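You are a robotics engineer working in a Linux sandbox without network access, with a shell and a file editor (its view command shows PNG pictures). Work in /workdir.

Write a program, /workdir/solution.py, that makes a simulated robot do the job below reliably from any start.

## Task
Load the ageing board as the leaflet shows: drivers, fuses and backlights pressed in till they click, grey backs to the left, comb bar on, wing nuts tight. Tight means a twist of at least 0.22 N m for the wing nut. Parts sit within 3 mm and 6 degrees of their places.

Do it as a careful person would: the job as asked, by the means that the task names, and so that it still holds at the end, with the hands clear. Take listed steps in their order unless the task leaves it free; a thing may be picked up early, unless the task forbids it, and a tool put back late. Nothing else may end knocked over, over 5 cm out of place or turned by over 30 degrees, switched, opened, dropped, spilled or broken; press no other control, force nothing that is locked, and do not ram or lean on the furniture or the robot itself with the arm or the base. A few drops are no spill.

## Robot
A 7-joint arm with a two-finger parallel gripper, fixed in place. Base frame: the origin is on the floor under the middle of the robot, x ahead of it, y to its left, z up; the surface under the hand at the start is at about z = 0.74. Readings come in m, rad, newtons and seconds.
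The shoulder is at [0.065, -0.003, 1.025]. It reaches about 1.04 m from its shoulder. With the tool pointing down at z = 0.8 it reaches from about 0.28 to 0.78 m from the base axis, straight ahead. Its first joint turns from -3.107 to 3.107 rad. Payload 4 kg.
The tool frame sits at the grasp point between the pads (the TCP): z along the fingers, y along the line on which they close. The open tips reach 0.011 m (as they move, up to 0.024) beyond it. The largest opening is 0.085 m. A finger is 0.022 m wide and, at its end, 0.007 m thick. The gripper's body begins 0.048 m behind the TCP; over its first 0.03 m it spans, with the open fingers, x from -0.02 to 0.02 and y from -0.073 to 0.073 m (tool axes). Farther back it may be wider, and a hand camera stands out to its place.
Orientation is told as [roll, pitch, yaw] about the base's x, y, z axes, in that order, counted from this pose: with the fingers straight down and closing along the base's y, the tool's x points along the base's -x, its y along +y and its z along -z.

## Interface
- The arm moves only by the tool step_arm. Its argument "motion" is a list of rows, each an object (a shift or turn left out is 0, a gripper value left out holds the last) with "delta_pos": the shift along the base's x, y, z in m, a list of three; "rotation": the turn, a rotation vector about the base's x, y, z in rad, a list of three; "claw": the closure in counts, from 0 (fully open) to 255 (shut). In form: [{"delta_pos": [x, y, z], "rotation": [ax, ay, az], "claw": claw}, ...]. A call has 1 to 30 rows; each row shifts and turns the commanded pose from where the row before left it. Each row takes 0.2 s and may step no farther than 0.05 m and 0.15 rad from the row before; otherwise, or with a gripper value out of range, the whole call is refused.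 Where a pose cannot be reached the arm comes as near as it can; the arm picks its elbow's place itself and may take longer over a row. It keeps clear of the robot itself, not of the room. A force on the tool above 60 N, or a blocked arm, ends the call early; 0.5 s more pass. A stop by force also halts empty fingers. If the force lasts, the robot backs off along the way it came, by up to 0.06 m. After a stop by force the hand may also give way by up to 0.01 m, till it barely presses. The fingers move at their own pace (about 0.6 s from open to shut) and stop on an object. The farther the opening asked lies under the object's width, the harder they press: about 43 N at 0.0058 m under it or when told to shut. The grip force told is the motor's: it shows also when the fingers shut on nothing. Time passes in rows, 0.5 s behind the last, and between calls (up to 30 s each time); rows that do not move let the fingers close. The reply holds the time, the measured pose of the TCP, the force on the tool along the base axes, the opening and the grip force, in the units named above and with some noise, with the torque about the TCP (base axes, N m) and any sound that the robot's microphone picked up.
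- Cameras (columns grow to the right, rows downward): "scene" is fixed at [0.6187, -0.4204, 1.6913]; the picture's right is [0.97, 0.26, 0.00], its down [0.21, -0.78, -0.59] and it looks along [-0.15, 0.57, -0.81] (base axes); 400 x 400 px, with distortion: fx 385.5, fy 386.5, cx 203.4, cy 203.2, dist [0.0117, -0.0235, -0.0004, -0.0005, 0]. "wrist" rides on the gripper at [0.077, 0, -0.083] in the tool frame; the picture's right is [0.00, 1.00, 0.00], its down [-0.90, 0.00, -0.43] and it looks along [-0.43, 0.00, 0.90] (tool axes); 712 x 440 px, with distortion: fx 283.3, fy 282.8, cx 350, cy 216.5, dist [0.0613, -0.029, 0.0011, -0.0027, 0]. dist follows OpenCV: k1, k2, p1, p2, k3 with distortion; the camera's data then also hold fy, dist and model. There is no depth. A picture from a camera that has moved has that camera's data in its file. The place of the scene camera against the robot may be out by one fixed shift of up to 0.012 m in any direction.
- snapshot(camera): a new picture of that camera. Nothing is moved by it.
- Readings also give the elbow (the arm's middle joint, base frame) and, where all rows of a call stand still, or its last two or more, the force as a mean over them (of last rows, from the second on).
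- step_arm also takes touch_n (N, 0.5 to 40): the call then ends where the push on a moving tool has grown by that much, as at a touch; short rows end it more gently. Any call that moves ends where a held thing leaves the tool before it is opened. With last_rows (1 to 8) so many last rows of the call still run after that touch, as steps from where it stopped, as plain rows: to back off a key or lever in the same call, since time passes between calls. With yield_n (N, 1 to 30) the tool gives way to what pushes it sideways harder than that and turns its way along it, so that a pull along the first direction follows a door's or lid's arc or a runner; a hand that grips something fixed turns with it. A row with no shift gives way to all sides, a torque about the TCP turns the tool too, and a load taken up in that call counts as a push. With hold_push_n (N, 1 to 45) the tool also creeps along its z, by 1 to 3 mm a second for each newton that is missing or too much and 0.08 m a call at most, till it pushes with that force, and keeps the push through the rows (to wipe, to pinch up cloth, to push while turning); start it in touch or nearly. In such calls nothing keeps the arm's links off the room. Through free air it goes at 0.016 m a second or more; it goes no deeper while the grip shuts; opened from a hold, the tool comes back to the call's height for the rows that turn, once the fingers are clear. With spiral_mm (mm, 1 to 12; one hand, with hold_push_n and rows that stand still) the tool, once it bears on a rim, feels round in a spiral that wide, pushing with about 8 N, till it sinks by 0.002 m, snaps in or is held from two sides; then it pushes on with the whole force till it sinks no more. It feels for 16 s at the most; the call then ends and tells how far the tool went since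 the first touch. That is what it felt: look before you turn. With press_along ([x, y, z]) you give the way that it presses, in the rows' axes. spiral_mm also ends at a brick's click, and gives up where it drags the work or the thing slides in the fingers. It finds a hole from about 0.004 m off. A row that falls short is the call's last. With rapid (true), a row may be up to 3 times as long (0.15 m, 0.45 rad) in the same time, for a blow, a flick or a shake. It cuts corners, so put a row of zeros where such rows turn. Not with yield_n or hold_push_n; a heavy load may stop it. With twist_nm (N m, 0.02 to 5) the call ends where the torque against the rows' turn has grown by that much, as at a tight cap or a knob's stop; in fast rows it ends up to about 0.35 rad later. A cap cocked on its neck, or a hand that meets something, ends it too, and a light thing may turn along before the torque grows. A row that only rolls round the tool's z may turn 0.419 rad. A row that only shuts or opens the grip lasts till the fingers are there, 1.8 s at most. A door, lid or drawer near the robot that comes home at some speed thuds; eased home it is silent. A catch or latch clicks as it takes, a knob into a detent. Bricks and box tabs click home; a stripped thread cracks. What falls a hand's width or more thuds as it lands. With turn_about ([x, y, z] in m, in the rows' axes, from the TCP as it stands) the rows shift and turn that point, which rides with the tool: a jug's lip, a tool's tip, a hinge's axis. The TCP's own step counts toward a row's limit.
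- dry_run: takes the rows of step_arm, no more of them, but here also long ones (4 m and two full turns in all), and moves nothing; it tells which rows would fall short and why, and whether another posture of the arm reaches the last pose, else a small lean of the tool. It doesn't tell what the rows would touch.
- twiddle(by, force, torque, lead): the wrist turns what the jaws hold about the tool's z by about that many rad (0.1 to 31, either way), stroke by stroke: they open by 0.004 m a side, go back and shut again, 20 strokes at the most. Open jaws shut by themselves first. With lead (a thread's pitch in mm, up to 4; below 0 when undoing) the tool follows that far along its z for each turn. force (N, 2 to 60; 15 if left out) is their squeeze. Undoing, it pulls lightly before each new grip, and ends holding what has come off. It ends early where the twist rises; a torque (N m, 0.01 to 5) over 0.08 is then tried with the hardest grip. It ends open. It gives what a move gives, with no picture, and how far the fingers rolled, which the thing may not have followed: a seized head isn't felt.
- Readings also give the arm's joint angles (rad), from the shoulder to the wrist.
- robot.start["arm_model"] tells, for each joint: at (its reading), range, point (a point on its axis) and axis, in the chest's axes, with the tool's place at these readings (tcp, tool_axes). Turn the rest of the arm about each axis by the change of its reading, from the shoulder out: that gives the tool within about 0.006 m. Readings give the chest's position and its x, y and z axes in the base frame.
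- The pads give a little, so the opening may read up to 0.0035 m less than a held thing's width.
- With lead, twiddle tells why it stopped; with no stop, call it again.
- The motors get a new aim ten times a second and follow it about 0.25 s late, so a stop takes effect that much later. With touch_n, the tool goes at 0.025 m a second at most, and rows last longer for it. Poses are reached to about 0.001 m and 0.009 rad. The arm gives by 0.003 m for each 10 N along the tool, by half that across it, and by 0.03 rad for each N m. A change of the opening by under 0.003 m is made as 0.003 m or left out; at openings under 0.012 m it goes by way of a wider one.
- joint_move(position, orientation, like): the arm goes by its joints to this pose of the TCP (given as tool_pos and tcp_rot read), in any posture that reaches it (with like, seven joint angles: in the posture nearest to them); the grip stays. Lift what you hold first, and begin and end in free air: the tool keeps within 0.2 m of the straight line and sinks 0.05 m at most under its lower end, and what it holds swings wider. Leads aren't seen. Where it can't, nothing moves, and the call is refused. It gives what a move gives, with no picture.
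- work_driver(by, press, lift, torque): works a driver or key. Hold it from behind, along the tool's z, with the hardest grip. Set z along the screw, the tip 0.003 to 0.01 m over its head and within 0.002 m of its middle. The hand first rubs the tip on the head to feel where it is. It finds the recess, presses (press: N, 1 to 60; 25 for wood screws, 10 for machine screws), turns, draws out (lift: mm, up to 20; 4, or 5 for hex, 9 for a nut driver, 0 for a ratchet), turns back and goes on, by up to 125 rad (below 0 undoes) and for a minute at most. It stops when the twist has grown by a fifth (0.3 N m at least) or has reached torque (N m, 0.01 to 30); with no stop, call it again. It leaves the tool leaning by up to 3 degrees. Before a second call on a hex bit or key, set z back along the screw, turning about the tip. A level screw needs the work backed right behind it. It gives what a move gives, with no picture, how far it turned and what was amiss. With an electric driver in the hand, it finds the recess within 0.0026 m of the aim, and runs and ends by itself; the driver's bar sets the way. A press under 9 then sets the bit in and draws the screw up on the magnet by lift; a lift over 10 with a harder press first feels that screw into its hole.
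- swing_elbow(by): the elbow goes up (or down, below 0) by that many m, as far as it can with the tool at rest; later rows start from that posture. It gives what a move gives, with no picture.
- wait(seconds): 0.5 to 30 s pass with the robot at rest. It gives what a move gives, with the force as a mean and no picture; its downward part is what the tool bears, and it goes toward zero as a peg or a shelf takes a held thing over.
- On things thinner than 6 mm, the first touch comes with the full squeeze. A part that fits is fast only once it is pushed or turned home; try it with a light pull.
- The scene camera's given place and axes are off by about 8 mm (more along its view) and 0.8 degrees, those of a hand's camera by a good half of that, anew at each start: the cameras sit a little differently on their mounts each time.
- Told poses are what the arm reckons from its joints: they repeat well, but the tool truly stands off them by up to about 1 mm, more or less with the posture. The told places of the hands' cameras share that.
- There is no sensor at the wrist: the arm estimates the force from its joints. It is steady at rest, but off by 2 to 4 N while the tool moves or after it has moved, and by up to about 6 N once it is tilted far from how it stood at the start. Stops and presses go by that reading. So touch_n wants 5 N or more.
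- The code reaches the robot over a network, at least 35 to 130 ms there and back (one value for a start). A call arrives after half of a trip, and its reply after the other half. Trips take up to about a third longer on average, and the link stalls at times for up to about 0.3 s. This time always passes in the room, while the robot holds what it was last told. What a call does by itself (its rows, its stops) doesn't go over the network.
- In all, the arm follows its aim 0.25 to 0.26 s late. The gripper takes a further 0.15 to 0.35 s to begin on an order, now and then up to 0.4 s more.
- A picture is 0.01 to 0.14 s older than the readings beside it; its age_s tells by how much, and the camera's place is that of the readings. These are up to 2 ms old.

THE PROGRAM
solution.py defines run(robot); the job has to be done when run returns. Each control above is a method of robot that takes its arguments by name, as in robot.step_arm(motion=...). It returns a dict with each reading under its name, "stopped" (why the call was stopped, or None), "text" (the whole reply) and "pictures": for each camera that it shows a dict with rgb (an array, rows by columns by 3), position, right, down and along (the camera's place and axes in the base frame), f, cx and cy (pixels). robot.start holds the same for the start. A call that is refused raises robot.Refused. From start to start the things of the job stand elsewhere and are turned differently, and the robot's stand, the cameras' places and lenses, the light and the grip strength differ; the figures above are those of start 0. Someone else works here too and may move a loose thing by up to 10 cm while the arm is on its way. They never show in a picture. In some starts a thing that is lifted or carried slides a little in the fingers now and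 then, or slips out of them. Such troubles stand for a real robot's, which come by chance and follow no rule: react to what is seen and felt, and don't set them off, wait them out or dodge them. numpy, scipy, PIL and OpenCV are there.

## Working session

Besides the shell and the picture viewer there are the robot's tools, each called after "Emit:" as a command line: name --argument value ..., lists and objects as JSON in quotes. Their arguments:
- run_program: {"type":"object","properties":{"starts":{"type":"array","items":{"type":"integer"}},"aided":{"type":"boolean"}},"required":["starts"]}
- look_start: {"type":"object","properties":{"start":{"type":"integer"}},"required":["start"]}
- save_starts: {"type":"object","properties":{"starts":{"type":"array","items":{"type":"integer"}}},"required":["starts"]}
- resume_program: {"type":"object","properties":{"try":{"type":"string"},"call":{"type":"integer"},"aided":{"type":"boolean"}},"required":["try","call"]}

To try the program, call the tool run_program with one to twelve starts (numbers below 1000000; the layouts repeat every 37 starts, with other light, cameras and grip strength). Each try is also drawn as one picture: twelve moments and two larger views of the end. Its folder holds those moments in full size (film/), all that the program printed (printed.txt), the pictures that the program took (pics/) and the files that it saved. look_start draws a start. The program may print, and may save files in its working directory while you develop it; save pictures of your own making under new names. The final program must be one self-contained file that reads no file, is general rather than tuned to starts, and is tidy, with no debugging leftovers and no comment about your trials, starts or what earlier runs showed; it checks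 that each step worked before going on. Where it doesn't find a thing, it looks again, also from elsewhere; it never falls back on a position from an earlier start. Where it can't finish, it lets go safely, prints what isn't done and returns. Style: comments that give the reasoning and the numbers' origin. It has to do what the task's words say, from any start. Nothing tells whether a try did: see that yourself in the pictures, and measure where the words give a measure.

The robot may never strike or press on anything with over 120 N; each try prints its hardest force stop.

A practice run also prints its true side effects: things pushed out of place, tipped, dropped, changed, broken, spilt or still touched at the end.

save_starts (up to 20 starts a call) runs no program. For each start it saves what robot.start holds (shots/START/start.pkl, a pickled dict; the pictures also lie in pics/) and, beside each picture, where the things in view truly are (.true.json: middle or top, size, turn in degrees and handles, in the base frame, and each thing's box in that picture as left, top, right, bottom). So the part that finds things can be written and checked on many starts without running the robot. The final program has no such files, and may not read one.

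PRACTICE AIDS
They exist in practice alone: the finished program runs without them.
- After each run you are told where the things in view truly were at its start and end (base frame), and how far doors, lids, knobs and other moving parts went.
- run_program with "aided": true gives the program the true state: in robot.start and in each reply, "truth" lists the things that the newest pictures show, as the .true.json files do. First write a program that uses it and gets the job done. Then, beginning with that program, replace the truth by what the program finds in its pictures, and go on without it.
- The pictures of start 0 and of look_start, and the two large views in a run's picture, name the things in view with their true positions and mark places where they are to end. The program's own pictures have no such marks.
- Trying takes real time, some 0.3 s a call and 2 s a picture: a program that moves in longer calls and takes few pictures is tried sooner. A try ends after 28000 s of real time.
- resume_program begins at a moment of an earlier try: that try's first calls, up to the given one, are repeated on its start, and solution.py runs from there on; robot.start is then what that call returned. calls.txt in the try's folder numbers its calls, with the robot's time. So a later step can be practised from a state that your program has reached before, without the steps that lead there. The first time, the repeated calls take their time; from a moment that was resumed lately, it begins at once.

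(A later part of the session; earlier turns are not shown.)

```bash
cd /workdir && cat src/60_plan.py src/70_eyes.py
```

```text
# ---------------------------------------------------------------- ways and grasps

class Mover:
    """Takes the hand, and what it holds, from pose to pose without touching anything."""

    def __init__(self, arm, bench):
        self.arm, self.bench = arm, bench

    def possible(self, pose, hand, obstacles, strain=0.6):
        """Whether the arm reaches the pose without much strain, and it and `hand` are clear there."""
        if hand.at(pose).meets(obstacles):
            return False
        kinematics = self.arm.kinematics
        q = kinematics.posture(pose)
        return q is not None and kinematics.strain(q) < strain and not kinematics.forearm(q).meets(obstacles)

    def way(self, start, goal, hand, strain=2.5):
        """The lowest sweep from over the start to over the goal that keeps 12 mm from everything.
        Nothing overhangs, so the way straight up from a clear pose is clear too."""
        obstacles = self.bench.obstacles(margin=0).grown(12 * MM)
        for height in (0, 0.07, 0.11, 0.15, 0.2, 0.26, 0.33, 0.4):
            poses = sweep(*(p.raised(max(0, self.bench.table + height - p.p[2])) for p in (start, goal)))
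            if (not any(hand.at(p).meets(obstacles) for p in poses)
                    and (not strain or all(self.possible(p, hand, obstacles, strain) for p in poses[::-2]))):
                return poses
        return None

    def go(self, goal, opening=None, load=Boxes.around()):
        arm = self.arm
        hand = hand_boxes(arm.width) + hand_boxes(opening or arm.width) + load
        # If there is no direct way, the hand goes by way of an easy pose half way round. On the way
        # there the strain only gets less.
        out = level(level(arm.aim.p) + level(goal.p))
        easy = Pose(0.48 * out + UP * (self.bench.table + 0.3), hand_axes(out))
        ways = [self.way(arm.aim, goal, hand)]
        if ways[0] is None:
            ways = [self.way(arm.aim, easy, hand, strain=None), self.way(easy, goal, hand)]
        if None in ways:
            raise Trouble("there is no clear way for the hand")
        # Each leg is a call of its own, since the arm cuts corners within a call.
        for way in ways:
            if way[0].p[2] > arm.aim.p[2] + MM:
                arm.move(way[0])
            arm.move(*way[1:], opening=opening)
        if arm.aim.p[2] > goal.p[2] + 2 * MM:
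            arm.move(goal)


class Grasp(namedtuple("Grasp", "cost hand width opening")):
    """hand: the tool's pose in the part's frame. opening: of the fingers before and after the grip."""

    def holds(self, kind):
        """Whether both pads bear on the part with more than their very rim, and nothing else of the
        hand touches it."""
        part = kind.boxes.at(self.hand.inv())
        pads = hand_boxes(self.width)[[0, 4]].grown(mm(-3, 0.7, -1.5))
        return (pads[[0]].meets(part) and pads[[1]].meets(part)
                and not hand_boxes(self.width)[:8].grown(-0.7 * MM * EY).meets(part)
                and not hand_boxes(self.width)[8:].meets(part.grown(2 * MM)))


class Grasps(list):
    """The grasps of a part that rests in one way, with their costs and axes as arrays. Makeshift
    grasps take it by an end or by its upper edge; they do for getting it out of a tight spot."""

    # With more lean the camera (below 0) or the wrist (above 0) would touch the table.
    LEANS = np.arange(-40, 66, 5) * DEG

    def __init__(self, kind, pose, floor, makeshift=False):
        for rank, (axis, width, point, bite) in enumerate(kind.grips + kind.spare_grips * makeshift):
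            centre = pose(point)
            bite = min(bite, centre[2] - floor - 1.2 * MM)
            axes = np.unique(np.round([s * twin.R @ axis for twin in kind.twins for s in (1, -1)], 6) + 0.0, axis=0)
            axes = [y for y in axes @ pose.R.T if abs(y[2]) < np.sin(50 * DEG)]
            for y, lean, share in itertools.product(axes, self.LEANS[::1 + makeshift], (1, 0.7, 0.45)[:3 - 2 * makeshift]):
                R = hand_axes(np.cross(y, -UP), lean)
                R = turn(turn_onto(R[:, 1], y)) @ R
                # A leaning pad (22 mm wide) holds with its lower corner, which goes `bite` deep.
                sin = abs(np.sin(lean))
                x = max(0, 11 * MM - share * bite * sin) * min(1, 2 * sin)
                depth = (share * bite - (11 * MM - x) * sin) / np.cos(lean)
                tool = pose_with(R, [-np.sign(lean) * x, 0, tip_reach(width) - depth], centre)
                for aside, up in itertools.product((0, -6, 6, -12, 12), (0, 3, 6, 9)) if makeshift else [(0, 0)]:
                    hand = pose.inv() @ tool.shifted((aside * level(np.cross(y, UP)) + up * rising(tool)) * MM)
                    cost = 0.8 * min(rank, 2) + 1 - share + 0.08 * abs(aside) + 0.15 * up
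                    wide, narrow = (Grasp(cost + extra, hand, width, max(width + gap, 14 * MM))
                                    for extra, gap in ((0, 10 * MM), (0.4, 5.5 * MM)))
                    if depth > 0.2 * MM and wide.holds(kind):
                        self += [narrow] if makeshift else [wide, narrow]
        self.at_home = 0.0      # added to the costs at the slot, once it is known which grasps work there
        self.costs = np.array([grasp.cost for grasp in self])
        self.axes = np.array([grasp.hand.R for grasp in self]).reshape(-1, 3, 3)
        self.points = np.array([grasp.hand.p for grasp in self]).reshape(-1, 3)

    def efforts(self, pose, kinematics):
        """For each grasp of the part at this pose, a quick figure that is least with the fingers down,
        the camera on the side away from the robot and the elbow half bent; infinite if out of the question."""
        _, y, z = (pose.R @ self.axes).transpose(2, 1, 0)
        yaw = np.arctan2(y[0], -y[1])
        lean = np.arctan2(z[0] * np.cos(yaw) + z[1] * np.sin(yaw), -z[2])
        stretch = np.abs(np.linalg.norm(pose(self.points) - WRIST * z.T - kinematics.points[1], axis=1) - 0.5)
        yaw = np.abs(wrap(yaw - bearing(pose.p)))
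        fair = (np.abs(y[2]) < 0.77) & (np.abs(lean - self.LEANS.mean()) < 58 * DEG) & (stretch < 0.22) & (yaw < 2.8)
        return np.where(fair, lean ** 2 + 8 * y[2] ** 2 + 0.1 * yaw ** 2 + (stretch / 0.22) ** 12, np.inf)


class Planner:
    """Finds how to take a part and where to put it, so that it gets to its slot in the end.

    The fingers close along a level line, and the hand leans about that line. A part that lies
    on its side is taken with a lean one way and stood up with a lean the other way. If that
    cannot be done in one go, the part is first put on a free spot, turned as is handier.
    """

    def __init__(self, mover, part, home):
        self.mover, self.bench, self.part, self.kind, self.home = mover, mover.bench, part, part.kind, home
        self.obstacles, self.verdicts = self.bench.obstacles(but=part), {}
        self.spots = self.bench.free_spots(part)

    def works(self, grasp, pose):
        """Whether the hand can be in this grasp of the part at this pose, and can rise from there."""
        key = grasp, pose.p.tobytes(), pose.R.tobytes()
        if key not in self.verdicts:
            tool, hand = pose @ grasp.hand, hand_boxes(grasp.opening) + hand_boxes(grasp.width)
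            self.verdicts[key] = (self.mover.possible(tool, hand, self.obstacles)
                                  and not hand.at(backed(tool, 0.015)).meets(self.obstacles)
                                  and self.mover.possible(backed(tool, 0.035).raised(0.065), hand, self.obstacles, 1.5))
        return self.verdicts[key]

    def options(self, grasps, pose, goal):
        """The cost of each grasp for taking the part from the pose to each twin of the goal."""
        ends = [goal @ twin for twin in self.kind.twins]
        efforts = np.array([grasps.efforts(p, self.mover.arm.kinematics) for p in (pose, *ends)])
        costs = grasps.costs + efforts[0] + efforts[1:]
        if goal is self.home:
            costs[:, -grasps.axes[:, 2, 2] < np.cos(self.kind.slant)] = np.inf
            costs += grasps.at_home
        return ends, costs

    def transfer(self, grasps, pose, goal):
        """The easiest grasp that works at both ends, and the twin that it leads to; or None."""
        ends, costs = self.options(grasps, pose, goal)
        for flat in np.argsort(costs, axis=None)[:np.isfinite(costs).sum()]:
            grasp, end = grasps[flat % len(grasps)], ends[flat // len(grasps)]
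            if self.works(grasp, pose) and self.works(grasp, end):
                return grasp, end
        return None

    def stages(self):
        """Poses to let the part go in on the free spots, each with the pose it then rests in and
        its grasps there. A nut falls onto its foot from a tilt of up to 30 degrees, as its middle
        is then still over it."""
        kind, stages = self.kind, []
        for rest in kind.rests:
            grasps = Grasps(kind, kind.resting(rest, np.zeros(3)), 0)
            ends, costs = self.options(grasps, self.home, self.home)
            grasps.at_home = np.array([[0 if cost < np.inf and self.works(grasp, end) else np.inf
                                        for grasp, cost in zip(grasps, row)] for end, row in zip(ends, costs)])
            tilts = (0, 12, 24) if kind is NUT and rest[2, 2] > 0.99 else (0,)
            for spot, yaw, tilt in itertools.product(self.spots, range(0, 360, 30), tilts):
                R = turn(UP * (bearing(spot) + yaw * DEG)) @ rest
                stages.append((kind.resting(R @ turn(EX * tilt * DEG), spot), kind.resting(R, spot), grasps, tilt / 8))
        return stages

    def search(self, grasps, pose, regrasps):
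        """The first step of a way home with so many regrasps, or None."""
        if not regrasps:
            return self.transfer(grasps, pose, self.home)
        ranked = []
        for release, rest, onward, cost in self.stages:
            cost += self.options(grasps, pose, release)[1].min(initial=np.inf)
            if regrasps == 1:
                cost += self.options(onward, rest, self.home)[1].min(initial=np.inf)
            ranked.append((cost, release, rest, onward))
        for cost, release, rest, onward in sorted(ranked, key=lambda r: r[0])[:60]:
            step = cost < np.inf and self.transfer(grasps, pose, release)
            if step and self.search(onward, rest, regrasps - 1):
                return step
        return None

    def plan(self, chance):
        """The next grasp, the pose to take the part to, and whether that is its home. `chance` (0 or more)
        shuffles the grasps' order by that much, so that a grasp that has failed is not tried for ever."""
        pose = self.part.pose
        for makeshift in (False, True):
            grasps = Grasps(self.kind, pose, self.bench.under(self.part.middle)[2], makeshift)
            grasps.costs += chance * np.random.random(len(grasps))
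            for regrasps in range(makeshift, 3):
                step = self.search(grasps, pose, regrasps)
                if step:
                    return *step, regrasps == 0
                grasps.costs[[not self.works(grasp, pose) for grasp in grasps]] = np.inf
            # A part that is propped up is taken to a free spot as it is, and lies down there by itself.
            for spot, yaw in itertools.product(self.spots, range(0, 360, 60)):
                step = self.transfer(grasps, pose, self.kind.resting(turn(UP * yaw * DEG) @ pose.R, spot).raised(4 * MM))
                if step:
                    return *step, False
        return None


# ---------------------------------------------------------------- looking

class Eyes:
    """Takes pictures with the hand camera, and finds and measures things in them."""

    # Sight lines in the tool frame that pass the open fingers: one for a single picture, and three
    # that are about 45 degrees apart for measuring in depth.
    AHEAD = [unit([-0.2, 0, 1])]
    TRIPLE = [unit([0.05, 0.45, 1]), unit([-0.5, 0, 1]), unit([0.05, -0.45, 1])]
    # Points to look at (board frame) that cover the table as far as the arm reaches.
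    SURVEY = [(-0.3, -0.12), (-0.5, 0), (-0.25, 0.1), (0, 0.1), (0, -0.12), (0.22, -0.12), (0.22, 0.12),
              (0.42, 0.12), (0.42, -0.12)]

    def __init__(self, mover):
        self.mover, self.arm, self.bench = mover, mover.arm, mover.bench
        self.mount, self.gain = Pose(), np.ones(3)

    def shoot(self):
        """A picture, balanced by the table top: exposure and colour cast change between pictures."""
        picture = self.arm.robot.snapshot(camera="wrist")["pictures"]["wrist"]
        colours = np.asarray(picture["rgb"], float)[::3, ::3, :3].reshape(-1, 3)
        r, g, b = (colours * self.gain).T
        teal = (g > 1.5 * r) & (b > 0.72 * g) & (b < 1.1 * g) & (g > 25)
        if teal.mean() > 0.04:
            self.gain = TABLE_COLOUR / np.median(colours[teal], axis=0)
        return View(picture, hand_boxes(self.arm.width)[:9].at(self.arm.pose), self.gain, self.mount)

    def viewpoints(self, point, lines, heights, sides=(0, 40, -40, 80, -80, 120, -120),
                   leans=(15, 25, 35, 45, 5, -10), part=None):
        """Poses, all turned alike, from which the camera sees the point along each of the lines.
        Poses with something else in the way are taken only if there are no others."""
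        obstacles, hand = self.bench.obstacles(margin=0).grown(12 * MM), hand_boxes(FULL_OPEN)
        screens = self.bench.known(but=part).grown(6 * MM) if self.bench.leaflet else Boxes.around()
        screens = screens[screens.p[:, 2] + screens.extent()[:, 2] > point[2] + 0.04].planes()
        for hidden, height, side, lean in itertools.product((0, 1, 3), heights, sides, leans):
            R = hand_axes(heading(bearing(point) + side * DEG), lean * DEG)
            eyes = [point + sight * height / sight[2] for sight in lines @ R.T]
            poses = [pose_with(R, CAMERA, eye) for eye in eyes]
            if (sum(blocked(eye, point[None], screens)[0] for eye in eyes) <= hidden
                    and all(self.mover.possible(pose, hand, obstacles) for pose in poses)):
                return poses
        return []

    def look(self, point, lines, heights, **options):
        views = []
        for pose in self.viewpoints(point, lines, heights, **options):
            with contextlib.suppress(Trouble):      # the other pictures may do
                self.mover.go(pose, FULL_OPEN)
                views.append(self.shoot())
        return views

    def scan(self, height, shift=(0, 0)):
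        """Pictures from all over the table."""
        return [view for x, y in self.SURVEY for view in
                self.look(self.bench.board([x + shift[0], y + shift[1], -0.02]), self.AHEAD, [height, 0.42])]

    def map_table(self, views):
        self.bench.map_specks(views, flat_pose(self.bench.board.p, bearing(self.bench.board.x)), 0.7, 0.4)

    def feel_board(self):
        """Pictures can hardly tell a lower board from a camera that sits lower on the hand, so the
        board's height is taken from a light touch on a bare part of it."""
        arm, bench = self.arm, self.bench
        point = bench.board(mm(0, -15, 0))
        tool = Pose(point + UP * tip_reach(0), hand_axes(bench.board.y))
        self.mover.go(tool.raised(8 * MM), MM)
        arm.lower(tool.p[2] - 6 * MM, 6)
        rise = arm.pose.p[2] - tool.p[2]
        arm.move(tool.raised(0.03))
        if abs(rise) < 5 * MM:
            bench.board = bench.board.raised(rise)
        return abs(rise) < 5 * MM

    def survey(self):
        """Finds the fixtures, calibrates the camera on the board, and maps the loose things."""
        arm, bench = self.arm, self.bench
        arm.move(arm.aim.raised(max(0, bench.table + 0.4 - arm.aim.p[2])), opening=FULL_OPEN)
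        arm.joint_move(self.viewpoints(np.array([0.55, 0.1, bench.table]), self.AHEAD, [0.55])[0])
        views = [self.shoot()]
        others = [(0.5, -0.3), (0.35, 0.45), (0.6, 0.2)]
        while not bench.find_board(views[-1:]):
            if not others:
                raise Trouble("the board was not found")
            views += self.look(np.array([*others.pop(), bench.table]), self.AHEAD, [0.5])
        views += self.scan(0.42)
        if not bench.find_surroundings(views):
            bench.leaflet = None
            views += self.scan(0.48, (-0.1, 0.05))
            if not bench.find_surroundings(views):
                raise Trouble("the parts' holders were not found")
        bench.take_stock(views)
        # The camera's seat shows only between views in which the hand is turned very differently.
        for side, leans in ((-90, (45, 35, 25)), (-90, (-10, 0)), (0, (20,)), (90, (-10, 0)), (90, (45, 35, 25))):
            sides = [(bearing(bench.board.y) - bearing(bench.board.p)) / DEG + side]
            views += self.look(bench.board.p, self.AHEAD, [0.22, 0.26, 0.3], sides=sides, leans=leans)
        self.mount = bench.calibrate(views, 5)
        bench.take_stock(views)
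        if self.feel_board():
            self.mount = bench.calibrate(views, 0.02)
        bench.fit_surroundings(views, (8, 5, 3, 2))
        bench.take_stock(views)
        self.map_table(views)

    # Loose parts.

    def match(self, views, part, guesses, heap=()):
        """Fits the part's model from each guess, and narrows the guesses down. Returns the best pose
        and its score: the share of its outline that lies on edges, less a little for specks of the
        heap that it leaves unexplained."""
        kind, screens = part.kind, self.bench.known(but=part)
        screens = screens[span(screens.p - guesses[0].p) < 0.25]
        for keep, shift, swing, reaches in ((10, (5, 5, 2), (4, 4, 8), (9, 5)), (3, (2, 2, 2), (6, 6, 5), (5, 4, 3)),
                                            (1, (1, 1, 1), (3, 3, 3), (3, 2))):
            fits = []
            for guess in guesses:
                pose, score = fit_pose(views, kind.model, guess, shift, swing, reaches, kind.middle,
                                       screens=screens, spacing=max(3, 60 * kind.radius))
                if len(heap):
                    score -= 0.5 * (1 - kind.boxes.at(pose).grown(5 * MM).holds(heap + 7 * MM * UP).mean())
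                fits.append((score, pose))
            fits = sorted(fits, key=lambda f: -f[0])[:keep]
            guesses = [pose for _, pose in fits]
        return fits[0]

    def sightings(self, views, part, point):
        """What the views may show at the point, as (score, pose, part); the quickest tests come first."""
        bench, size = self.bench, part.kind.radius + 0.07
        if part.likely and span(part.likely(part.kind.middle) - point) < 0.01:
            yield *self.match(views, part, [part.likely]), part
        # Any of the missing parts, lying flat on a heap of specks of its colour.
        bench.map_specks(views, flat_pose(point), size, size)
        for other in {(p.kind, p.colour): p for p in [*bench.parts, part] if p.pose is None}.values():
            for heap in [h for h in bench.heaps(other) if span(h.mean(0) - point) < other.kind.radius + 0.01][:1]:
                long_way = bearing(np.linalg.eigh(np.cov(heap[:, :2].T))[1][:, 1])
                yield *self.match(views, other, other.kind.lying(bench.under(heap.mean(0)), long_way), heap), other
        # The part itself, further off or propped up on something.
        guesses = bench.tumbled(views, part, point)[:120]
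        if guesses:
            flat = part.kind.lying(bench.under(guesses[0](part.kind.middle)), bearing(guesses[0].z))
            yield *self.match(views, part, flat + guesses), part

    def examine(self, part, point):
        """Looks closely at a point where the part may be, and enters whichever missing part is there."""
        heights = np.array([0.17, 0.21, 0.26, 0.32]) + max(0, part.kind.radius - 0.09)
        views, best = self.look(point, self.TRIPLE, heights, part=part), (0,)
        for score, pose, other in self.sightings(views, part, point) if views else ():
            if other.kind is DRIVER and lamp_colour(colour_at(views, pose([DRIVER.middle]))) != other.colour:
                continue
            best = max(best, (score, other, pose), key=lambda sighting: sighting[0])
            if score > 0.78:
                break
        # The right model has 0.65 to 1 of its outline on edges; a wrong one mostly has under 0.5.
        if best[0] > 0.55:
            self.bench.enter(*best[1:])

    def find(self, part):
        """Looks for a part: where it is likely to be, at specks of its colour, and then, from
        nearer and from other places, over the whole table again."""
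        if part.likely:
            self.examine(part, part.likely(part.kind.middle))
        for height, shift in ((None, None), (0.36, (0.03, 0.03)), (0.28, (-0.06, -0.03)), (0.28, (0.1, 0.08))):
            if part.pose is None and height:
                self.map_table(self.scan(height, shift))
            tried = []
            while part.pose is None and len(tried) < 6:
                points = [heap.mean(0) for heap in self.bench.heaps(part)]
                points = [p for p in points if all(span(p - t) > 0.015 for t in tried)]
                if not points:
                    break
                tried.append(points[0])
                self.examine(part, points[0] + 7 * MM * UP)
        return part.pose is not None

    # Measuring from one picture.

    def refit(self, view, part):
        """The part's pose and the share of its outline that the view bears out. One picture tells
        little about depth and tilt, so these are held to what is known; only in its holder may a
        part lean either way on its foot."""
        pivot, axes, swing, leans = part.kind.middle, np.eye(3), (0.3, 0.3, 0.7), (0,)
        if part.kind.play and not part.measured:
            pivot, axes, swing, leans = np.zeros(3), part.pose.R, (part.kind.play / 2, 0.1, 1), (0, -1, 1)
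        return max((fit_pose([view], part.kind.model, part.pose @ Pose(R=turn(EX * lean * part.kind.play * DEG)),
                             (1.5, 1.5, 0.4), swing, (8, 5, 3, 2), pivot, axes, screens=self.bench.known(but=part))
                    for lean in leans), key=lambda f: f[1])

    def confirm(self, part):
        """Whether a part that has just been let go is seen in its pose: from here, or on a closer look."""
        pose, part.measured = part.pose, True
        if self.refit(self.shoot(), part)[1] > 0.4:
            return True
        part.doubt(pose)
        return self.find(part) and np.linalg.norm(part.middle - pose(part.kind.middle)) < 3 * MM

    def board_near(self, view, slot, load):
        """The board's pose as it looks from here. This takes out the arm's own error, which is up
        to 1 mm and changes with its posture."""
        bench = self.bench
        screens = Boxes.join([load] + [p.kind.boxes.at(p.pose) for p in bench.parts if p.pose])
        pose, share = fit_pose([view], BOARD.model, bench.board, (1, 1, 0.5), (0.05, 0.05, 0.15), (5, 3, 2),
                               slot.pose.p * [1, 1, 0], screens=screens, spacing=5)
        return pose if share > 0.4 else bench.board

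    def in_hand(self, view, kind, held):
        """The held part's pose in the tool frame. It can have slid down between the pads, or, less
        likely, turned between them. The greater the change, the better it has to fit the picture."""
        if kind is BAR:     # its ends are out of view, and its sides alone tell nothing new
            return held
        tool = self.arm.pose
        pads, fits = tool([0, 0, tip_reach(self.arm.width) - 5 * MM]), [(0.3, tool @ held)]
        for slid, turned in itertools.product((0, 2, 4, 6, 9, 12, -3), (0, -7, 7, -14, 14)):
            guess = (tool @ held).shifted(-slid * MM * rising(tool)).turned(tool.y * turned * DEG, pads)
            pose, share = fit_pose([view], kind.model, guess, (0.7, 0.3, 0.7), (0.4, 2 if turned else 0.7, 0.3),
                                   (4, 3, 2), guess.inv()(pads), tool.R)
            fits.append((share - 0.04 * (slid != 0) - 0.01 * abs(slid) - 0.15 * (turned != 0) - 0.005 * abs(turned), pose))
        return tool.inv() @ max(fits, key=lambda f: f[0])[1]
```

```bash
cd /workdir && cat src/80_job.py; cat exp/dbg.py; cat exp/dev.py; cat mk.sh tr.sh ev.sh mv.sh
```

```text
# ---------------------------------------------------------------- the job

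class Job:
    HOVER = 0.035       # the hand takes its last picture this far over a grasp
    CLEAR = 0.012       # and a held part's foot is then this far over its socket or stud

    def __init__(self, robot):
        self.arm, self.bench = Arm(robot), Bench()
        self.mover = Mover(self.arm, self.bench)
        self.eyes = Eyes(self.mover)
        self.undone = ["the whole job"]
        # The part in the hand, its grasp, its pose in the tool frame, and where it came from.
        self.part = self.grasp = self.held = self.origin = None

    # Taking and leaving parts.

    def pick(self, part, grasp):
        arm, kind = self.arm, part.kind
        for _ in range(2):
            hover = backed(part.pose @ grasp.hand, self.HOVER)
            # The bar's place along its length shows only at an end, so the camera goes over one.
            aside = hover.shifted(level(hover.x) * 0.075).raised(0.02)
            if kind is BAR and self.mover.possible(aside, hand_boxes(grasp.opening), self.bench.obstacles()):
                hover = aside
            self.mover.go(hover, grasp.opening)
            pose, share = self.eyes.refit(self.eyes.shoot(), part)
            if share < 0.35:
                raise Trouble(f"the {kind.name} is not where it was")
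            moved, part.pose = np.linalg.norm(pose(kind.middle) - part.middle), pose
            if moved < 3 * MM:
                break
        tool = part.pose @ grasp.hand
        if span(backed(tool, self.HOVER).p - arm.aim.p) > 0.01:
            self.mover.go(backed(tool, self.HOVER))
        arm.move(backed(tool, self.HOVER - 0.01))
        if arm.lower(tool.p[2], 12, rising(tool)) > 2.5 * MM:
            raise Trouble(f"something keeps the fingers off the {kind.name}")
        arm.grip(0)
        # Closing centres the part between the pads and squares it to them.
        held = arm.pose.inv() @ part.pose
        centre = held(grasp.hand([0, 0, tip_reach(grasp.width)]))
        held = held.turned(turn_onto(held.R @ grasp.hand.y, EY), centre).shifted(-EY * centre[1])
        self.part, self.grasp, self.held, self.origin = part, grasp, held, part.pose
        part.doubt(part.pose)
        self.check_grip()
        arm.move(backed(arm.aim, 0.04), step=0.012)      # the deepest holder is 25 mm deep
        self.check_grip()

    def check_grip(self):
        if abs(self.arm.width - self.grasp.width) > min(2.5 * MM, self.grasp.width / 2):
            raise Trouble(f"the {self.part.kind.name} is not in the fingers as it should be")

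    def carry(self, pose):
        """Brings the held part to the pose."""
        self.mover.go(pose @ self.held.inv(), load=self.part.kind.boxes.at(self.held).grown(2 * MM))
        self.check_grip()

    def let_go(self, pose):
        """Opens the fingers and lifts them off the part, which is now at the pose."""
        self.arm.ease_off()
        self.arm.grip(self.grasp.opening)
        self.part.pose, self.part = pose, None
        self.arm.move(backed(self.arm.aim, self.HOVER), step=0.015)

    def sink(self, tool, slack, spiral=3):
        """Lowers the held part till it rests. Where it catches more than `slack` over the tool's
        pose, on the top of a stud or on the shoulder under its thread, it feels round for the hole."""
        above = np.inf
        while True:
            before, above = above, self.arm.lower(tool.p[2] - 4 * MM, 7) - 4 * MM
            self.check_grip()
            if above < slack or above > before - 2 * MM:
                return above < slack
            self.arm.press(10, spiral_mm=spiral)

    def set_down(self, pose):
        """Puts the held part down at the pose, by feel."""
        part = self.part
        self.carry(pose.raised(0.035))
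        self.held = self.eyes.in_hand(self.eyes.shoot(), part.kind, self.held)
        tool = pose @ self.held.inv()
        self.arm.move(tool.raised(0.028))
        self.sink(tool, 6 * MM)
        self.let_go(pose)
        part.doubt(pose)

    def recover(self, part):
        """Frees the hand after a trouble. A part that it still holds goes back where it came from."""
        arm, bench = self.arm, self.bench
        arm.ease_off()
        if self.part:
            arm.grip(0)
            now = arm.pose @ self.held
            lifted = np.linalg.norm(now.p - self.origin.p) > 5 * MM
            if lifted and arm.width > 1.5 * MM:
                self.grasp = self.grasp._replace(width=arm.width, opening=max(self.grasp.opening, arm.width + 6 * MM))
                return self.set_down(self.origin)
            part.doubt(part.kind.resting(now.R, bench.under(now(part.kind.middle))) if lifted else self.origin)
            self.part = None
            arm.grip(max(self.grasp.opening, arm.width + 6 * MM))
        elif part.pose:
            part.doubt(part.pose)
        arm.move(backed(arm.aim, self.HOVER), step=0.015)

    # Fitting parts.

    def line_up(self, slot, home):
        """Holds the part just over its slot, by a picture of both. Returns the part's home and the
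        tool's pose there."""
        eyes, kind = self.eyes, slot.kind
        self.carry(home.raised(slot.depth + self.CLEAR))
        view = eyes.shoot()
        self.held = eyes.in_hand(view, kind, self.held)
        board = eyes.board_near(view, slot, kind.boxes.at(self.arm.pose @ self.held))
        tool = board @ self.bench.board.inv() @ home @ self.held.inv()
        self.arm.move(tool.raised(slot.depth + 4 * MM))
        return tool

    def enter(self, tool, slot):
        """Lowers the part into its socket or onto its stud; if it lands on the rim, it feels round.
        Returns whether it got past the rim."""
        arm, rim = self.arm, tool.p[2] + slot.depth - 0.8 * MM
        arm.lower(max(tool.p[2], rim - 9 * MM), 8)
        self.check_grip()
        if arm.pose.p[2] > rim:
            arm.press(12, spiral_mm=3)
        return arm.pose.p[2] < rim

    def plug(self, tool, slot):
        """Presses harder step by step till the part clicks; the last time it feels round first, in case
        the part stands on the rim after all. Returns whether the part is in its socket, clicked or not."""
        self.enter(tool, slot)
        for force, options in ((20, {}), (30, {}), (36, {"spiral_mm": 4})):
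            if not self.clicked():
                self.check_grip()
                self.arm.press(force, **options)
        return self.clicked() or self.arm.pose.p[2] < tool.p[2] + slot.depth - 0.8 * MM

    def clicked(self):
        return "snap" in self.arm.sounds or "click" in self.arm.sounds

    def push_home(self, part):
        """Above 36 N a part slides in the grip, so a stiffer one is pushed with the shut finger tips."""
        arm, hand = self.arm, hand_boxes(MM)
        top = part.pose(UP * part.kind.corners[:, 2].max()) + UP * tip_reach(0)
        tools = [Pose(top, hand_axes(side)) for side in (part.pose.y, -part.pose.y, part.pose.x, -part.pose.x)]
        tools = [tool for tool in tools if self.mover.possible(tool, hand, self.bench.obstacles(but=part))]
        if tools:
            self.mover.go(tools[0].raised(0.02), MM)
            arm.lower(top[2] - 2 * MM, 8)
            for force in (38, 45):
                if not self.clicked():
                    arm.press(force)
            if not self.clicked():      # 45 N is the most that can be asked for, and may be 6 N less in truth
                arm.rows(arm.path([arm.aim.raised(-10 * arm.GIVE)], MM) + [arm.STILL] * 3)
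            arm.aim = arm.pose
            arm.move(arm.aim.raised(self.HOVER), step=0.015)

    def slide_on(self, tool, slot):
        """A tube or the bar goes down the studs till it rests."""
        if not self.sink(tool, 4 * MM):
            return False
        if slot.kind is BAR:
            # One end may still sit on a stud's shoulder, 3 mm high; a wiggle under a light push frees it.
            wiggle = [self.arm.aim.nudged([*mm(1.5 * np.sin(t), 1.5 * np.sin(1.5 * t), 0), 0, 0, 0.012 * np.sin(2.5 * t)])
                      for t in np.linspace(0, 4 * np.pi, 29)[1:]]
            self.arm.press(5, self.arm.path(wiggle))
            self.arm.press(10)
        return True

    def start_thread(self, tool, slot):
        """Gives the nut its first turn as it is held, with a light push, as far as the wrist goes."""
        if not self.enter(tool, slot):
            return False
        self.arm.press(6, self.arm.roll_rows(-150 * DEG - wrap(stance(tool)[0] - bearing(tool.p)), 0.14))
        return True

    def run_down(self, nut, home):
        """Screws the nut down in half turns till it is tight. The pads take its 16 mm hub, with the
        wings between them so that it cannot slip; opened to 48 mm they pass round the wings."""
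        arm, hub, wide = self.arm, 16 * MM, 48 * MM
        last = bearing(home.p) - 60 * DEG       # the hand's yaw at the end of each stroke
        height, stroke = nut.pose.p[2] - home.p[2], (bearing(nut.pose.x) - last - 0.1) % np.pi + 0.1
        for count in range(24):     # about 12 are needed
            height -= PITCH * stroke / (2 * np.pi)
            tool = Pose(home.p + UP * (max(height, 0) + 3.5 * MM + tip_reach(hub)), hand_axes(heading(last + stroke)))
            if count:
                arm.roll(np.pi, 0.4)
            else:
                self.mover.go(tool.raised(0.025), wide)
            arm.move(tool, step=0.015)
            arm.grip(0)
            try:
                if abs(arm.width - hub) > 3 * MM:
                    raise Trouble("the wing nut is not on its stud")
                while (left := wrap(stance(arm.aim)[0] - last - 1) + 1) > 0.05:
                    if arm.roll(-left, twist_nm=0.3) and self.tighten():
                        return
            finally:
                arm.grip(wide)
            stroke = wrap(stance(arm.aim)[0] - last) + np.pi
        raise Trouble("the wing nut does not get tight")

    def tighten(self):
        """Turns on in small steps and reads the twist at rest after each. A reading is off by up to
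        0.15 N m, so the mean of three has to reach twice the 0.22 N m that count as tight."""
        arm, twists = self.arm, []
        for _ in range(25):
            arm.rows(arm.roll_rows(-0.04, 0.05) + [arm.STILL] * 2)
            twists.append(arm.reply["wrist_torque"][2])
            if sum(twists[-3:]) / 3 > 2 * 0.22:
                return True
            if len(twists) >= 5 and sum(twists[-3:]) / 3 < 0.2:     # the stop was only noise
                break
        return False

    def insert(self, slot, home):
        """Gets the held part into its socket or onto its stud, and lets go of it."""
        arm = self.arm
        method = {TUBE: self.slide_on, BAR: self.slide_on, NUT: self.start_thread}.get(slot.kind, self.plug)
        for _ in range(3):
            tool = self.line_up(slot, home)
            if method(tool, slot):
                now = arm.pose @ self.held
                return self.let_go(Pose([*home.p[:2], now.p[2]], now.R) if slot.kind is NUT else home)
            arm.ease_off()
            arm.move(arm.aim.raised(tool.p[2] + slot.depth + self.CLEAR - arm.aim.p[2]), step=0.01)
        raise Trouble(f"the {slot.name} does not go in")

    def secure(self, part, slot, home):
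        """Sees to it that a part in its slot is tight, or has clicked, and is still there with the hand off it."""
        if part.kind is NUT:
            self.run_down(part, home)
            return self.arm.move(self.arm.aim.raised(self.HOVER), step=0.015)
        if part.kind.clicks and not self.clicked():
            self.push_home(part)
            if not self.clicked():
                raise Trouble(f"the {slot.name} does not click")
        if not self.eyes.confirm(part):
            raise Trouble(f"the {slot.name} has not stayed in its place")

    def advance(self, part, slot, chance):
        """Takes the part one step on its way to the slot. Returns whether it is there now."""
        home = self.bench.board @ slot.pose
        off = part.middle - home(part.kind.middle)
        inside = span(off) < 3 * MM and part.pose.tilt < 6 * DEG and off[2] < (slot.depth if part.kind is NUT else 3 * MM)
        if not inside or part.kind.clicks and not self.clicked():
            step = Planner(self.mover, part, home).plan(chance)
            if step is None:
                raise Trouble(f"the {slot.name} cannot be gripped where it lies")
            grasp, goal, is_home = step
            self.arm.sounds = ""
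            self.pick(part, grasp)
            if not is_home:
                self.set_down(goal)
                return False
            self.insert(slot, goal)
        self.secure(part, slot, home)
        return True

    def load(self, slot):
        """Brings a part of the right kind and colour to the slot, starting afresh after each trouble."""
        spare = [p for p in self.bench.parts if (p.kind, p.colour, p.fitted) == (slot.kind, slot.colour, False)]
        if not spare:
            raise Trouble(f"there is no part for the {slot.name}")
        part, troubles, upset = min(spare, key=lambda p: p.pose is None), [], False
        self.arm.sounds = ""
        for _ in range(16):
            try:
                if upset:
                    self.recover(part)
                upset = False
                if part.pose is None and not self.eyes.find(part):
                    troubles.append(Trouble(f"the {slot.name} was not found"))
                    break
                part.fitted = self.advance(part, slot, 0.5 * len(troubles))
                if part.fitted:
                    return
            except Trouble as trouble:
                troubles.append(trouble)
                upset = True
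        raise troubles[-1] if troubles else Trouble(f"the {slot.name} takes too many regrasps")

    def work(self):
        self.eyes.survey()
        slots = leaflet_steps(self.bench.zone_colours)
        self.undone = [slot.name for slot in slots]
        for part in self.bench.parts:
            if part.pose is None:
                self.eyes.find(part)
        for slot in slots:
            self.load(slot)
            self.undone.remove(slot.name)

    def finish(self):
        """Puts back whatever is still held, and takes the hand up out of the way."""
        if self.part:
            self.recover(self.part)
        self.arm.move(self.arm.aim.raised(max(0, self.bench.table + 0.25 - self.arm.aim.p[2])))


def run(robot):
    job = Job(robot)
    for step in (job.work, job.finish):
        try:
            step()
        except Trouble as trouble:
            print(f"Stopped: {trouble}.")
    print("Not done: " + ", ".join(job.undone) if job.undone else "The board is loaded.")


# ---- development logging (not part of the final program)
import pickle, time, traceback
np.set_printoptions(suppress=True, precision=2, linewidth=200)
_F=open('log.txt','w'); LOG=[]; _N=[0]; _T0=time.process_time(); JOB=[None]
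def note(*a):
    print(*a,file=_F); _F.flush()
def pp(P): return 'None' if P is None else '%s %s'%(np.round(P.p*1e3,1),np.round(Rotation.from_matrix(P.R).as_euler('ZYX',degrees=True),1))
import warnings; warnings.filterwarnings('ignore',message='Gimbal')
def _st(o):
    if isinstance(o,Pose): return ('Pose',o.p,o.R)
    return o
_call=Arm.call
def _dbg(self,name,**a):
    s=_call(self,name,**a); r=self.reply; _N[0]+=1
    known=('mean force','time_s','tool_pos','tcp_rot','contact_force','wrist_torque','width','grasp_force','joint angles','elbow','chest','joints allow')
    extra=[l[:200] for l in r['text'].split('\n') if not l.startswith(known+('stops so far',))]
    extra=[('touch' if 'changed by as much as was asked' in l else l) for l in extra]
    e=(self.pose.p-self.aim.p)*1e3; er=turn_between(self.aim.R,self.pose.R)/DEG
    note('    #%d %s%s t=%.0f p=%s e=%s er=%s F=%s Tz=%s w=%.1f'%(_N[0],len(a['motion']) if 'motion' in a else name,{k:v for k,v in a.items() if k not in('motion','position','orientation','like','press_along')} or '',r['time_s'],np.round(np.array(r['tool_pos'])*1e3,1),e.round(1),er.round(1),self.force,r['wrist_torque'][2],r['width']*1e3),extra or '')
    return s
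Arm.call=_dbg
class _Rob:
    def __init__(s,r): s._r=r
    def __getattr__(s,k): return getattr(s._r,k)
    def snapshot(s,**k):
        r=s._r.snapshot(**k); _N[0]+=1; s.truth=r.get('truth'); return r
_shoot=Eyes.shoot
def _sh(self):
    v=_shoot(self); v.n=_N[0]; v.truth=self.arm.robot.truth
    b=self.bench; j=JOB[0]
    LOG.append(dict(n=v.n,gain=self.gain,mount=_st(self.mount),tool=_st(self.arm.pose),width=self.arm.width,truth=v.truth,q=self.arm.reply['joint angles'],
        fix=[_st(x) for x in (b.board,b.plate,b.rack,b.leaflet)],table=b.table,rim=b.rim,zones=b.zone_colours,specks=(b.specks.astype('f4'),b.speck_colours.astype('i1')),
        parts=[(p.kind.name,p.colour,_st(p.pose),p.fitted) for p in b.parts],held=(j.part.kind.name,_st(j.held)) if j.part else None))
    note('    #%d picture'%v.n)
    return v
Eyes.shoot=_sh
WORD={'driver':'driver','fuse':'fuse','backlight':'backlight','spacer tube':'tube','comb bar':'comb','wing nut':'nut'}
def vs(view,kind,pose):
    ts=[t for t in (view.truth or []) if WORD[kind.name] in t['name']]
    if not ts or pose is None: return ''
    t=min(ts,key=lambda t:np.linalg.norm(np.array(t['centre'])-pose(kind.middle)))
    return 'TRUTH %s d=%s tilt %s/%.0f yaw %s'%(t['name'][:9],((np.array(t['centre'])-pose(kind.middle))*1e3).round(1),t['tilt'],pose.tilt/DEG,t['yaw'])
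def _wrap(cls,name,after=None,before=None):
    f=getattr(cls,name)
    def g(*a,**k):
        if before: note(before(*a,**k))
        t=time.process_time()
        try: r=f(*a,**k)
        except Trouble as e:
            note('  !! %s.%s: %r'%(cls.__name__,name,e)); raise
        if after: note(after(r,*a,**k),'(%.1fs)'%(time.process_time()-t))
        return r
    setattr(cls,name,g)
_wrap(Bench,'calibrate',lambda r,s,v,h:'CAL mount %s board %s'%(pp(r),pp(s.board)))
_wrap(Eyes,'survey',lambda r,s:'SURVEY %s specks %d cards %s'%([pp(s.bench.board.inv()@x) for x in (s.bench.plate,s.bench.rack,s.bench.leaflet)],len(s.bench.specks),[p.colour[0]+('' if p.pose.y@s.bench.board.x<0 else '!') for p in s.bench.parts if p.kind is CARD]))
_wrap(Eyes,'match',lambda r,s,v,p,g,h=():'  match #%d %s %s g=%d n=%d score %.2f %s %s'%(v[0].n,p.colour,p.kind.name,len(g),len(h),r[0],pp(r[1]),vs(v[-1],p.kind,r[1])))
_wrap(Eyes,'examine',before=lambda s,p,pt,*a,**k:'  examine for %s %s at %s'%(p.colour,p.kind.name,(pt*1e3).round()))
_wrap(Eyes,'refit',lambda r,s,v,p,*a,**k:'  refit #%d %s share %.2f moved %s rot %s %s'%(v.n,p.kind.name,r[1],((r[0](p.kind.middle)-p.middle)*1e3).round(1),(turn_between(p.pose.R,r[0].R)/DEG).round(1),vs(v,p.kind,r[0])))
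_wrap(Eyes,'board_near',lambda r,s,v,slot,l:'  board_near #%d d=%s'%(v.n,(((r@slot.pose).p-(s.bench.board@slot.pose).p)*1e3).round(1)))
_wrap(Eyes,'in_hand',lambda r,s,v,k,h:'  in_hand #%d foot d(tool)=%s rot %s shares %.2f/%.2f %s'%(v.n,((r.p-h.p)*1e3).round(1),(turn_between(h.R,r.R)/DEG).round(1),_SH[-35],max(_SH[-35:]),vs(v,k,s.arm.pose@r)))
_SH=[]; _fp=fit_pose
def fit_pose(*a,**k):
    r=_fp(*a,**k); _SH.append(r[1]); return r
def _plan(r,s,ch):
    if r is None: return '  plan NONE %s'%pp(s.part.pose)
    g,end,ish=r; a=s.part.pose@g.hand; b=end@g.hand
    return '  plan %s w=%.0f open=%.0f pick yaw %.0f lean %.0f -> %s yaw %.0f lean %.0f at %s tilt %.0f hand %s'%(s.kind.name,g.width*1e3,g.opening*1e3,wrap(stance(a)[0]-bearing(a.p))/DEG,stance(a)[1]/DEG,'HOME' if ish else 'stage',wrap(stance(b)[0]-bearing(b.p))/DEG,stance(b)[1]/DEG,(end.p*1e3).round(),end.tilt/DEG,(g.hand.p*1e3).round(1))
_wrap(Planner,'plan',_plan)
_wrap(Job,'load',before=lambda s,slot:'== %s'%slot.name)
_wrap(Job,'pick'); _wrap(Job,'insert'); _wrap(Job,'secure'); _wrap(Mover,'go')
_wrap(Job,'line_up',lambda r,s,*a:'  line_up tool home %s'%(r.p*1e3).round(1))
for _m in ('plug','slide_on','start_thread'): _wrap(Job,_m,lambda r,s,tool,slot:'  seat %s %s d=%s'%(slot.name,r,((s.arm.pose.p-tool.p)*1e3).round(1)))
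_init=Job.__init__
def _ji(self,robot):
    _init(self,_Rob(robot)); JOB[0]=self
Job.__init__=_ji
_run=run
def run(robot):
    try: _run(robot)
    except Exception:
        note(traceback.format_exc()); print(traceback.format_exc()[-600:])
    note('END cpu %.0f'%(time.process_time()-_T0))
    pickle.dump(LOG,open('log.pkl','wb'))
_wrap(Eyes,'feel_board',lambda r,s:'FEEL %s %.1f'%(r,s.bench.board.p[2]*1e3))
_wrap(Job,'recover',lambda r,s,p:'  recovered likely %s'%pp(p.likely))
_wrap(Job,'set_down')
_wrap(Job,'tighten',lambda r,s:'  tighten %s'%r)
_wrap(Job,'push_home',lambda r,s,p:'  push_home %s'%s.clicked())
_load=Job.load
def _ld(self,slot):
    try: _load(self,slot)
    except Trouble as e:
        note('FAILED %s: %s'%(slot.name,e)); print('FAILED %s: %s'%(slot.name,e))
        _FAILS.append(1)
        if len(_FAILS)>3 or slot.kind in (TUBE,BAR): raise
        try: self.finish()
        except Trouble: pass
        for p in self.bench.parts:
            if (p.kind,p.colour,p.fitted)==(slot.kind,slot.colour,False) and p.likely is not None: p.fitted=True; break
_FAILS=[]
Job.load=_ld
import pickle,glob,sys,time
for f in sorted(glob.glob('/workdir/src/*.py')): exec(compile(open(f).read(),f,'exec'))
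np.set_printoptions(suppress=True,linewidth=170,precision=3)
@functools.lru_cache(None)
def loadlog(run): return pickle.load(open(f'/workdir/runs/{run}/log.pkl','rb'))
def rpose(r): return Pose(r['tool_pos'],Rotation.from_euler('xyz',r['tcp_rot']).as_matrix()@TOOL_DOWN)
def mkview(l,gain=1,mount=Pose()): return View(l[1],hand_boxes(l[2]['width'])[:9].at(rpose(l[2])),gain,mount)
def draw(view,model,pose,s=2,crop=None,col=(0,0,255),im=None,screens=Boxes.around(),mid=None):
    if im is None: im=cv2.resize(np.clip(view.rgb[:,:,::-1],0,255).astype('u1'),None,fx=s,fy=s,interpolation=cv2.INTER_CUBIC)
    pts,_,_=model.outline(view,pose,screens,1.0)
    for p in view.pixels(pose(pts)):
        q=np.rint((p+0.5)*s-0.5).astype(int)
        if 0<=q[0]<im.shape[1] and 0<=q[1]<im.shape[0]: im[q[1],q[0]]=col
    if crop:
        c=(view.pixels(pose(model.start.mean(0) if mid is None else mid))*s).astype(int); im=cv2.copyMakeBorder(im,crop,crop,crop,crop,0)
        c=np.clip(c,0,[im.shape[1]-2*crop,im.shape[0]-2*crop]); im=im[c[1]:c[1]+2*crop,c[0]:c[0]+2*crop]
    return im
def montage(ims,cols,out='/workdir/v/a.png'):
    ims=[cv2.cvtColor(i,cv2.COLOR_GRAY2BGR) if i.ndim==2 else i for i in ims]
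    h=max(i.shape[0] for i in ims); w=max(i.shape[1] for i in ims)
    ims=[cv2.copyMakeBorder(i,0,h-i.shape[0],0,w-i.shape[1],0) for i in ims]
    cols=min(cols,len(ims))
    while len(ims)%cols: ims.append(np.zeros_like(ims[0]))
    cv2.imwrite(out,np.vstack([np.hstack(ims[i:i+cols]) for i in range(0,len(ims),cols)]))
def pp(P): return '%s %s'%(np.round(P.p*1e3,1),np.round(Rotation.from_matrix(P.R).as_euler('ZYX',degrees=True),1))
import warnings; warnings.filterwarnings('ignore',message='Gimbal')
import json
from PIL import Image
KINDS={k.name:k for k in (DRIVER,FUSE,CARD,TUBE,BAR,NUT)}
def _ps(o): return None if o is None else Pose(o[1],o[2])
def entry(run,n):
    return [e for e in loadlog(run) if e['n']<=n][-1]
@functools.lru_cache(None)
def _pics(run): return [(f[:-5],json.load(open(f))) for f in sorted(glob.glob(f'/workdir/runs/{run}/pics/*_wrist.json'),key=lambda f:int(f.split('/')[-1].split('_')[0]))[1:]]
def picture(run,n):
    L=loadlog(run); k=[e['n'] for e in L].index(n); P=_pics(run)
    f,d=P[k] if len(P)==len(L) else min(P,key=lambda p:np.linalg.norm(p[1]['position']-_ps(L[k]['tool'])(CAMERA)))
    assert np.linalg.norm(d['position']-_ps(L[k]['tool'])(CAMERA))<0.003
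    return dict(d,rgb=np.array(Image.open(f+'.png').convert('RGB')))
def view_of(run,e,mount=None):
    if isinstance(e,int): e=entry(run,e)
    v=View(picture(run,e['n']),hand_boxes(e['width'])[:9].at(_ps(e['tool'])),e['gain'],mount or _ps(e['mount'])); v.n=e['n']; v.truth=e['truth']; return v
class FakeRobot:
    class Refused(Exception): pass
    def __init__(s,k=0): s.start=pickle.load(open(f'/workdir/shots/{k}/start.pkl','rb'))
def state(run,n):
    e=entry(run,n); j=Job(FakeRobot()); b=j.bench
    b.board,b.plate,b.rack,b.leaflet=map(_ps,e['fix']); b.table=e['table']; b.rim=e['rim']; b.zone_colours=e['zones']
    b.specks,b.speck_colours=e['specks'][0].astype(float),e['specks'][1].astype(int)
    for name,col,pose,fit_ in e['parts']:
        p=Part(KINDS[name],col,_ps(pose)); p.fitted=fit_; b.parts.append(p)
    t=_ps(e['tool']); j.arm.aim=t; j.arm.reply=dict(j.arm.reply,tool_pos=t.p,tcp_rot=Rotation.from_matrix(t.R@TOOL_DOWN).as_euler('xyz'),width=e['width'])
    j.eyes.mount=_ps(e['mount'])
    if e['held']: j.held=_ps(e['held'][1])
    return j
def bgr(v,s=1): return cv2.resize(np.clip(v.rgb[:,:,::-1],0,255).astype('u1'),None,fx=s,fy=s,interpolation=cv2.INTER_AREA if s<1 else cv2.INTER_CUBIC)
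exec(open('/workdir/exp/cases.py').read())
#!/bin/sh
# mk.sh [extra files]: development build with logging
cd /workdir && cat src/*.py exp/dbg.py "$@" > solution.py && python -m pyflakes solution.py 2>/dev/null | head; python -m py_compile solution.py
#!/bin/sh
# tr.sh run: troubles only, with the slot
awk '/^==/{s=$0} /^  !!|^FAILED|Traceback/{m=$0; sub(/^.*Trouble\(/,"",m); sub(/; the commanded.*/,"",m); sub(/a move was stopped: stopped in /,"",m); if(m!=last||s!=ls||n>0) {k=s": "m; if(k==pk) c++; else {if(pk) print pn,pk,(c>1?"x"c:""); pk=k;c=1;pn=num}} last=m; ls=s; n=0} /^    #/{num=$1;n++} END{print pn,pk,(c>1?"x"c:"")}' /workdir/runs/$1/log.txt | cut -c1-150
#!/bin/sh
# ev.sh run from-pattern [width]: events only
sed -n "/$2/,\$p" /workdir/runs/$1/log.txt | grep -v "^    #" | sed 's/ ([0-9].[0-9]s)//; s/  */ /g' | cut -c1-${3:-170}
#!/bin/sh
# mv.sh run from to: all lines between two call numbers
sed -n "/^    #$2 /,/^    #$3 /p" /workdir/runs/$1/log.txt | grep -v picture | sed "s/'stops so far[^']*'//; s/ er=\[[^]]*\]//; s/ ([0-9].[0-9]s)//; s/  */ /g; s/hold_push_n/push/; s/; the commanded pose is now the measured one//; s/\[\]//; s/ Tz=[^ ]*//; s/approached as far as the arm can//" | cut -c1-${4:-200}
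```

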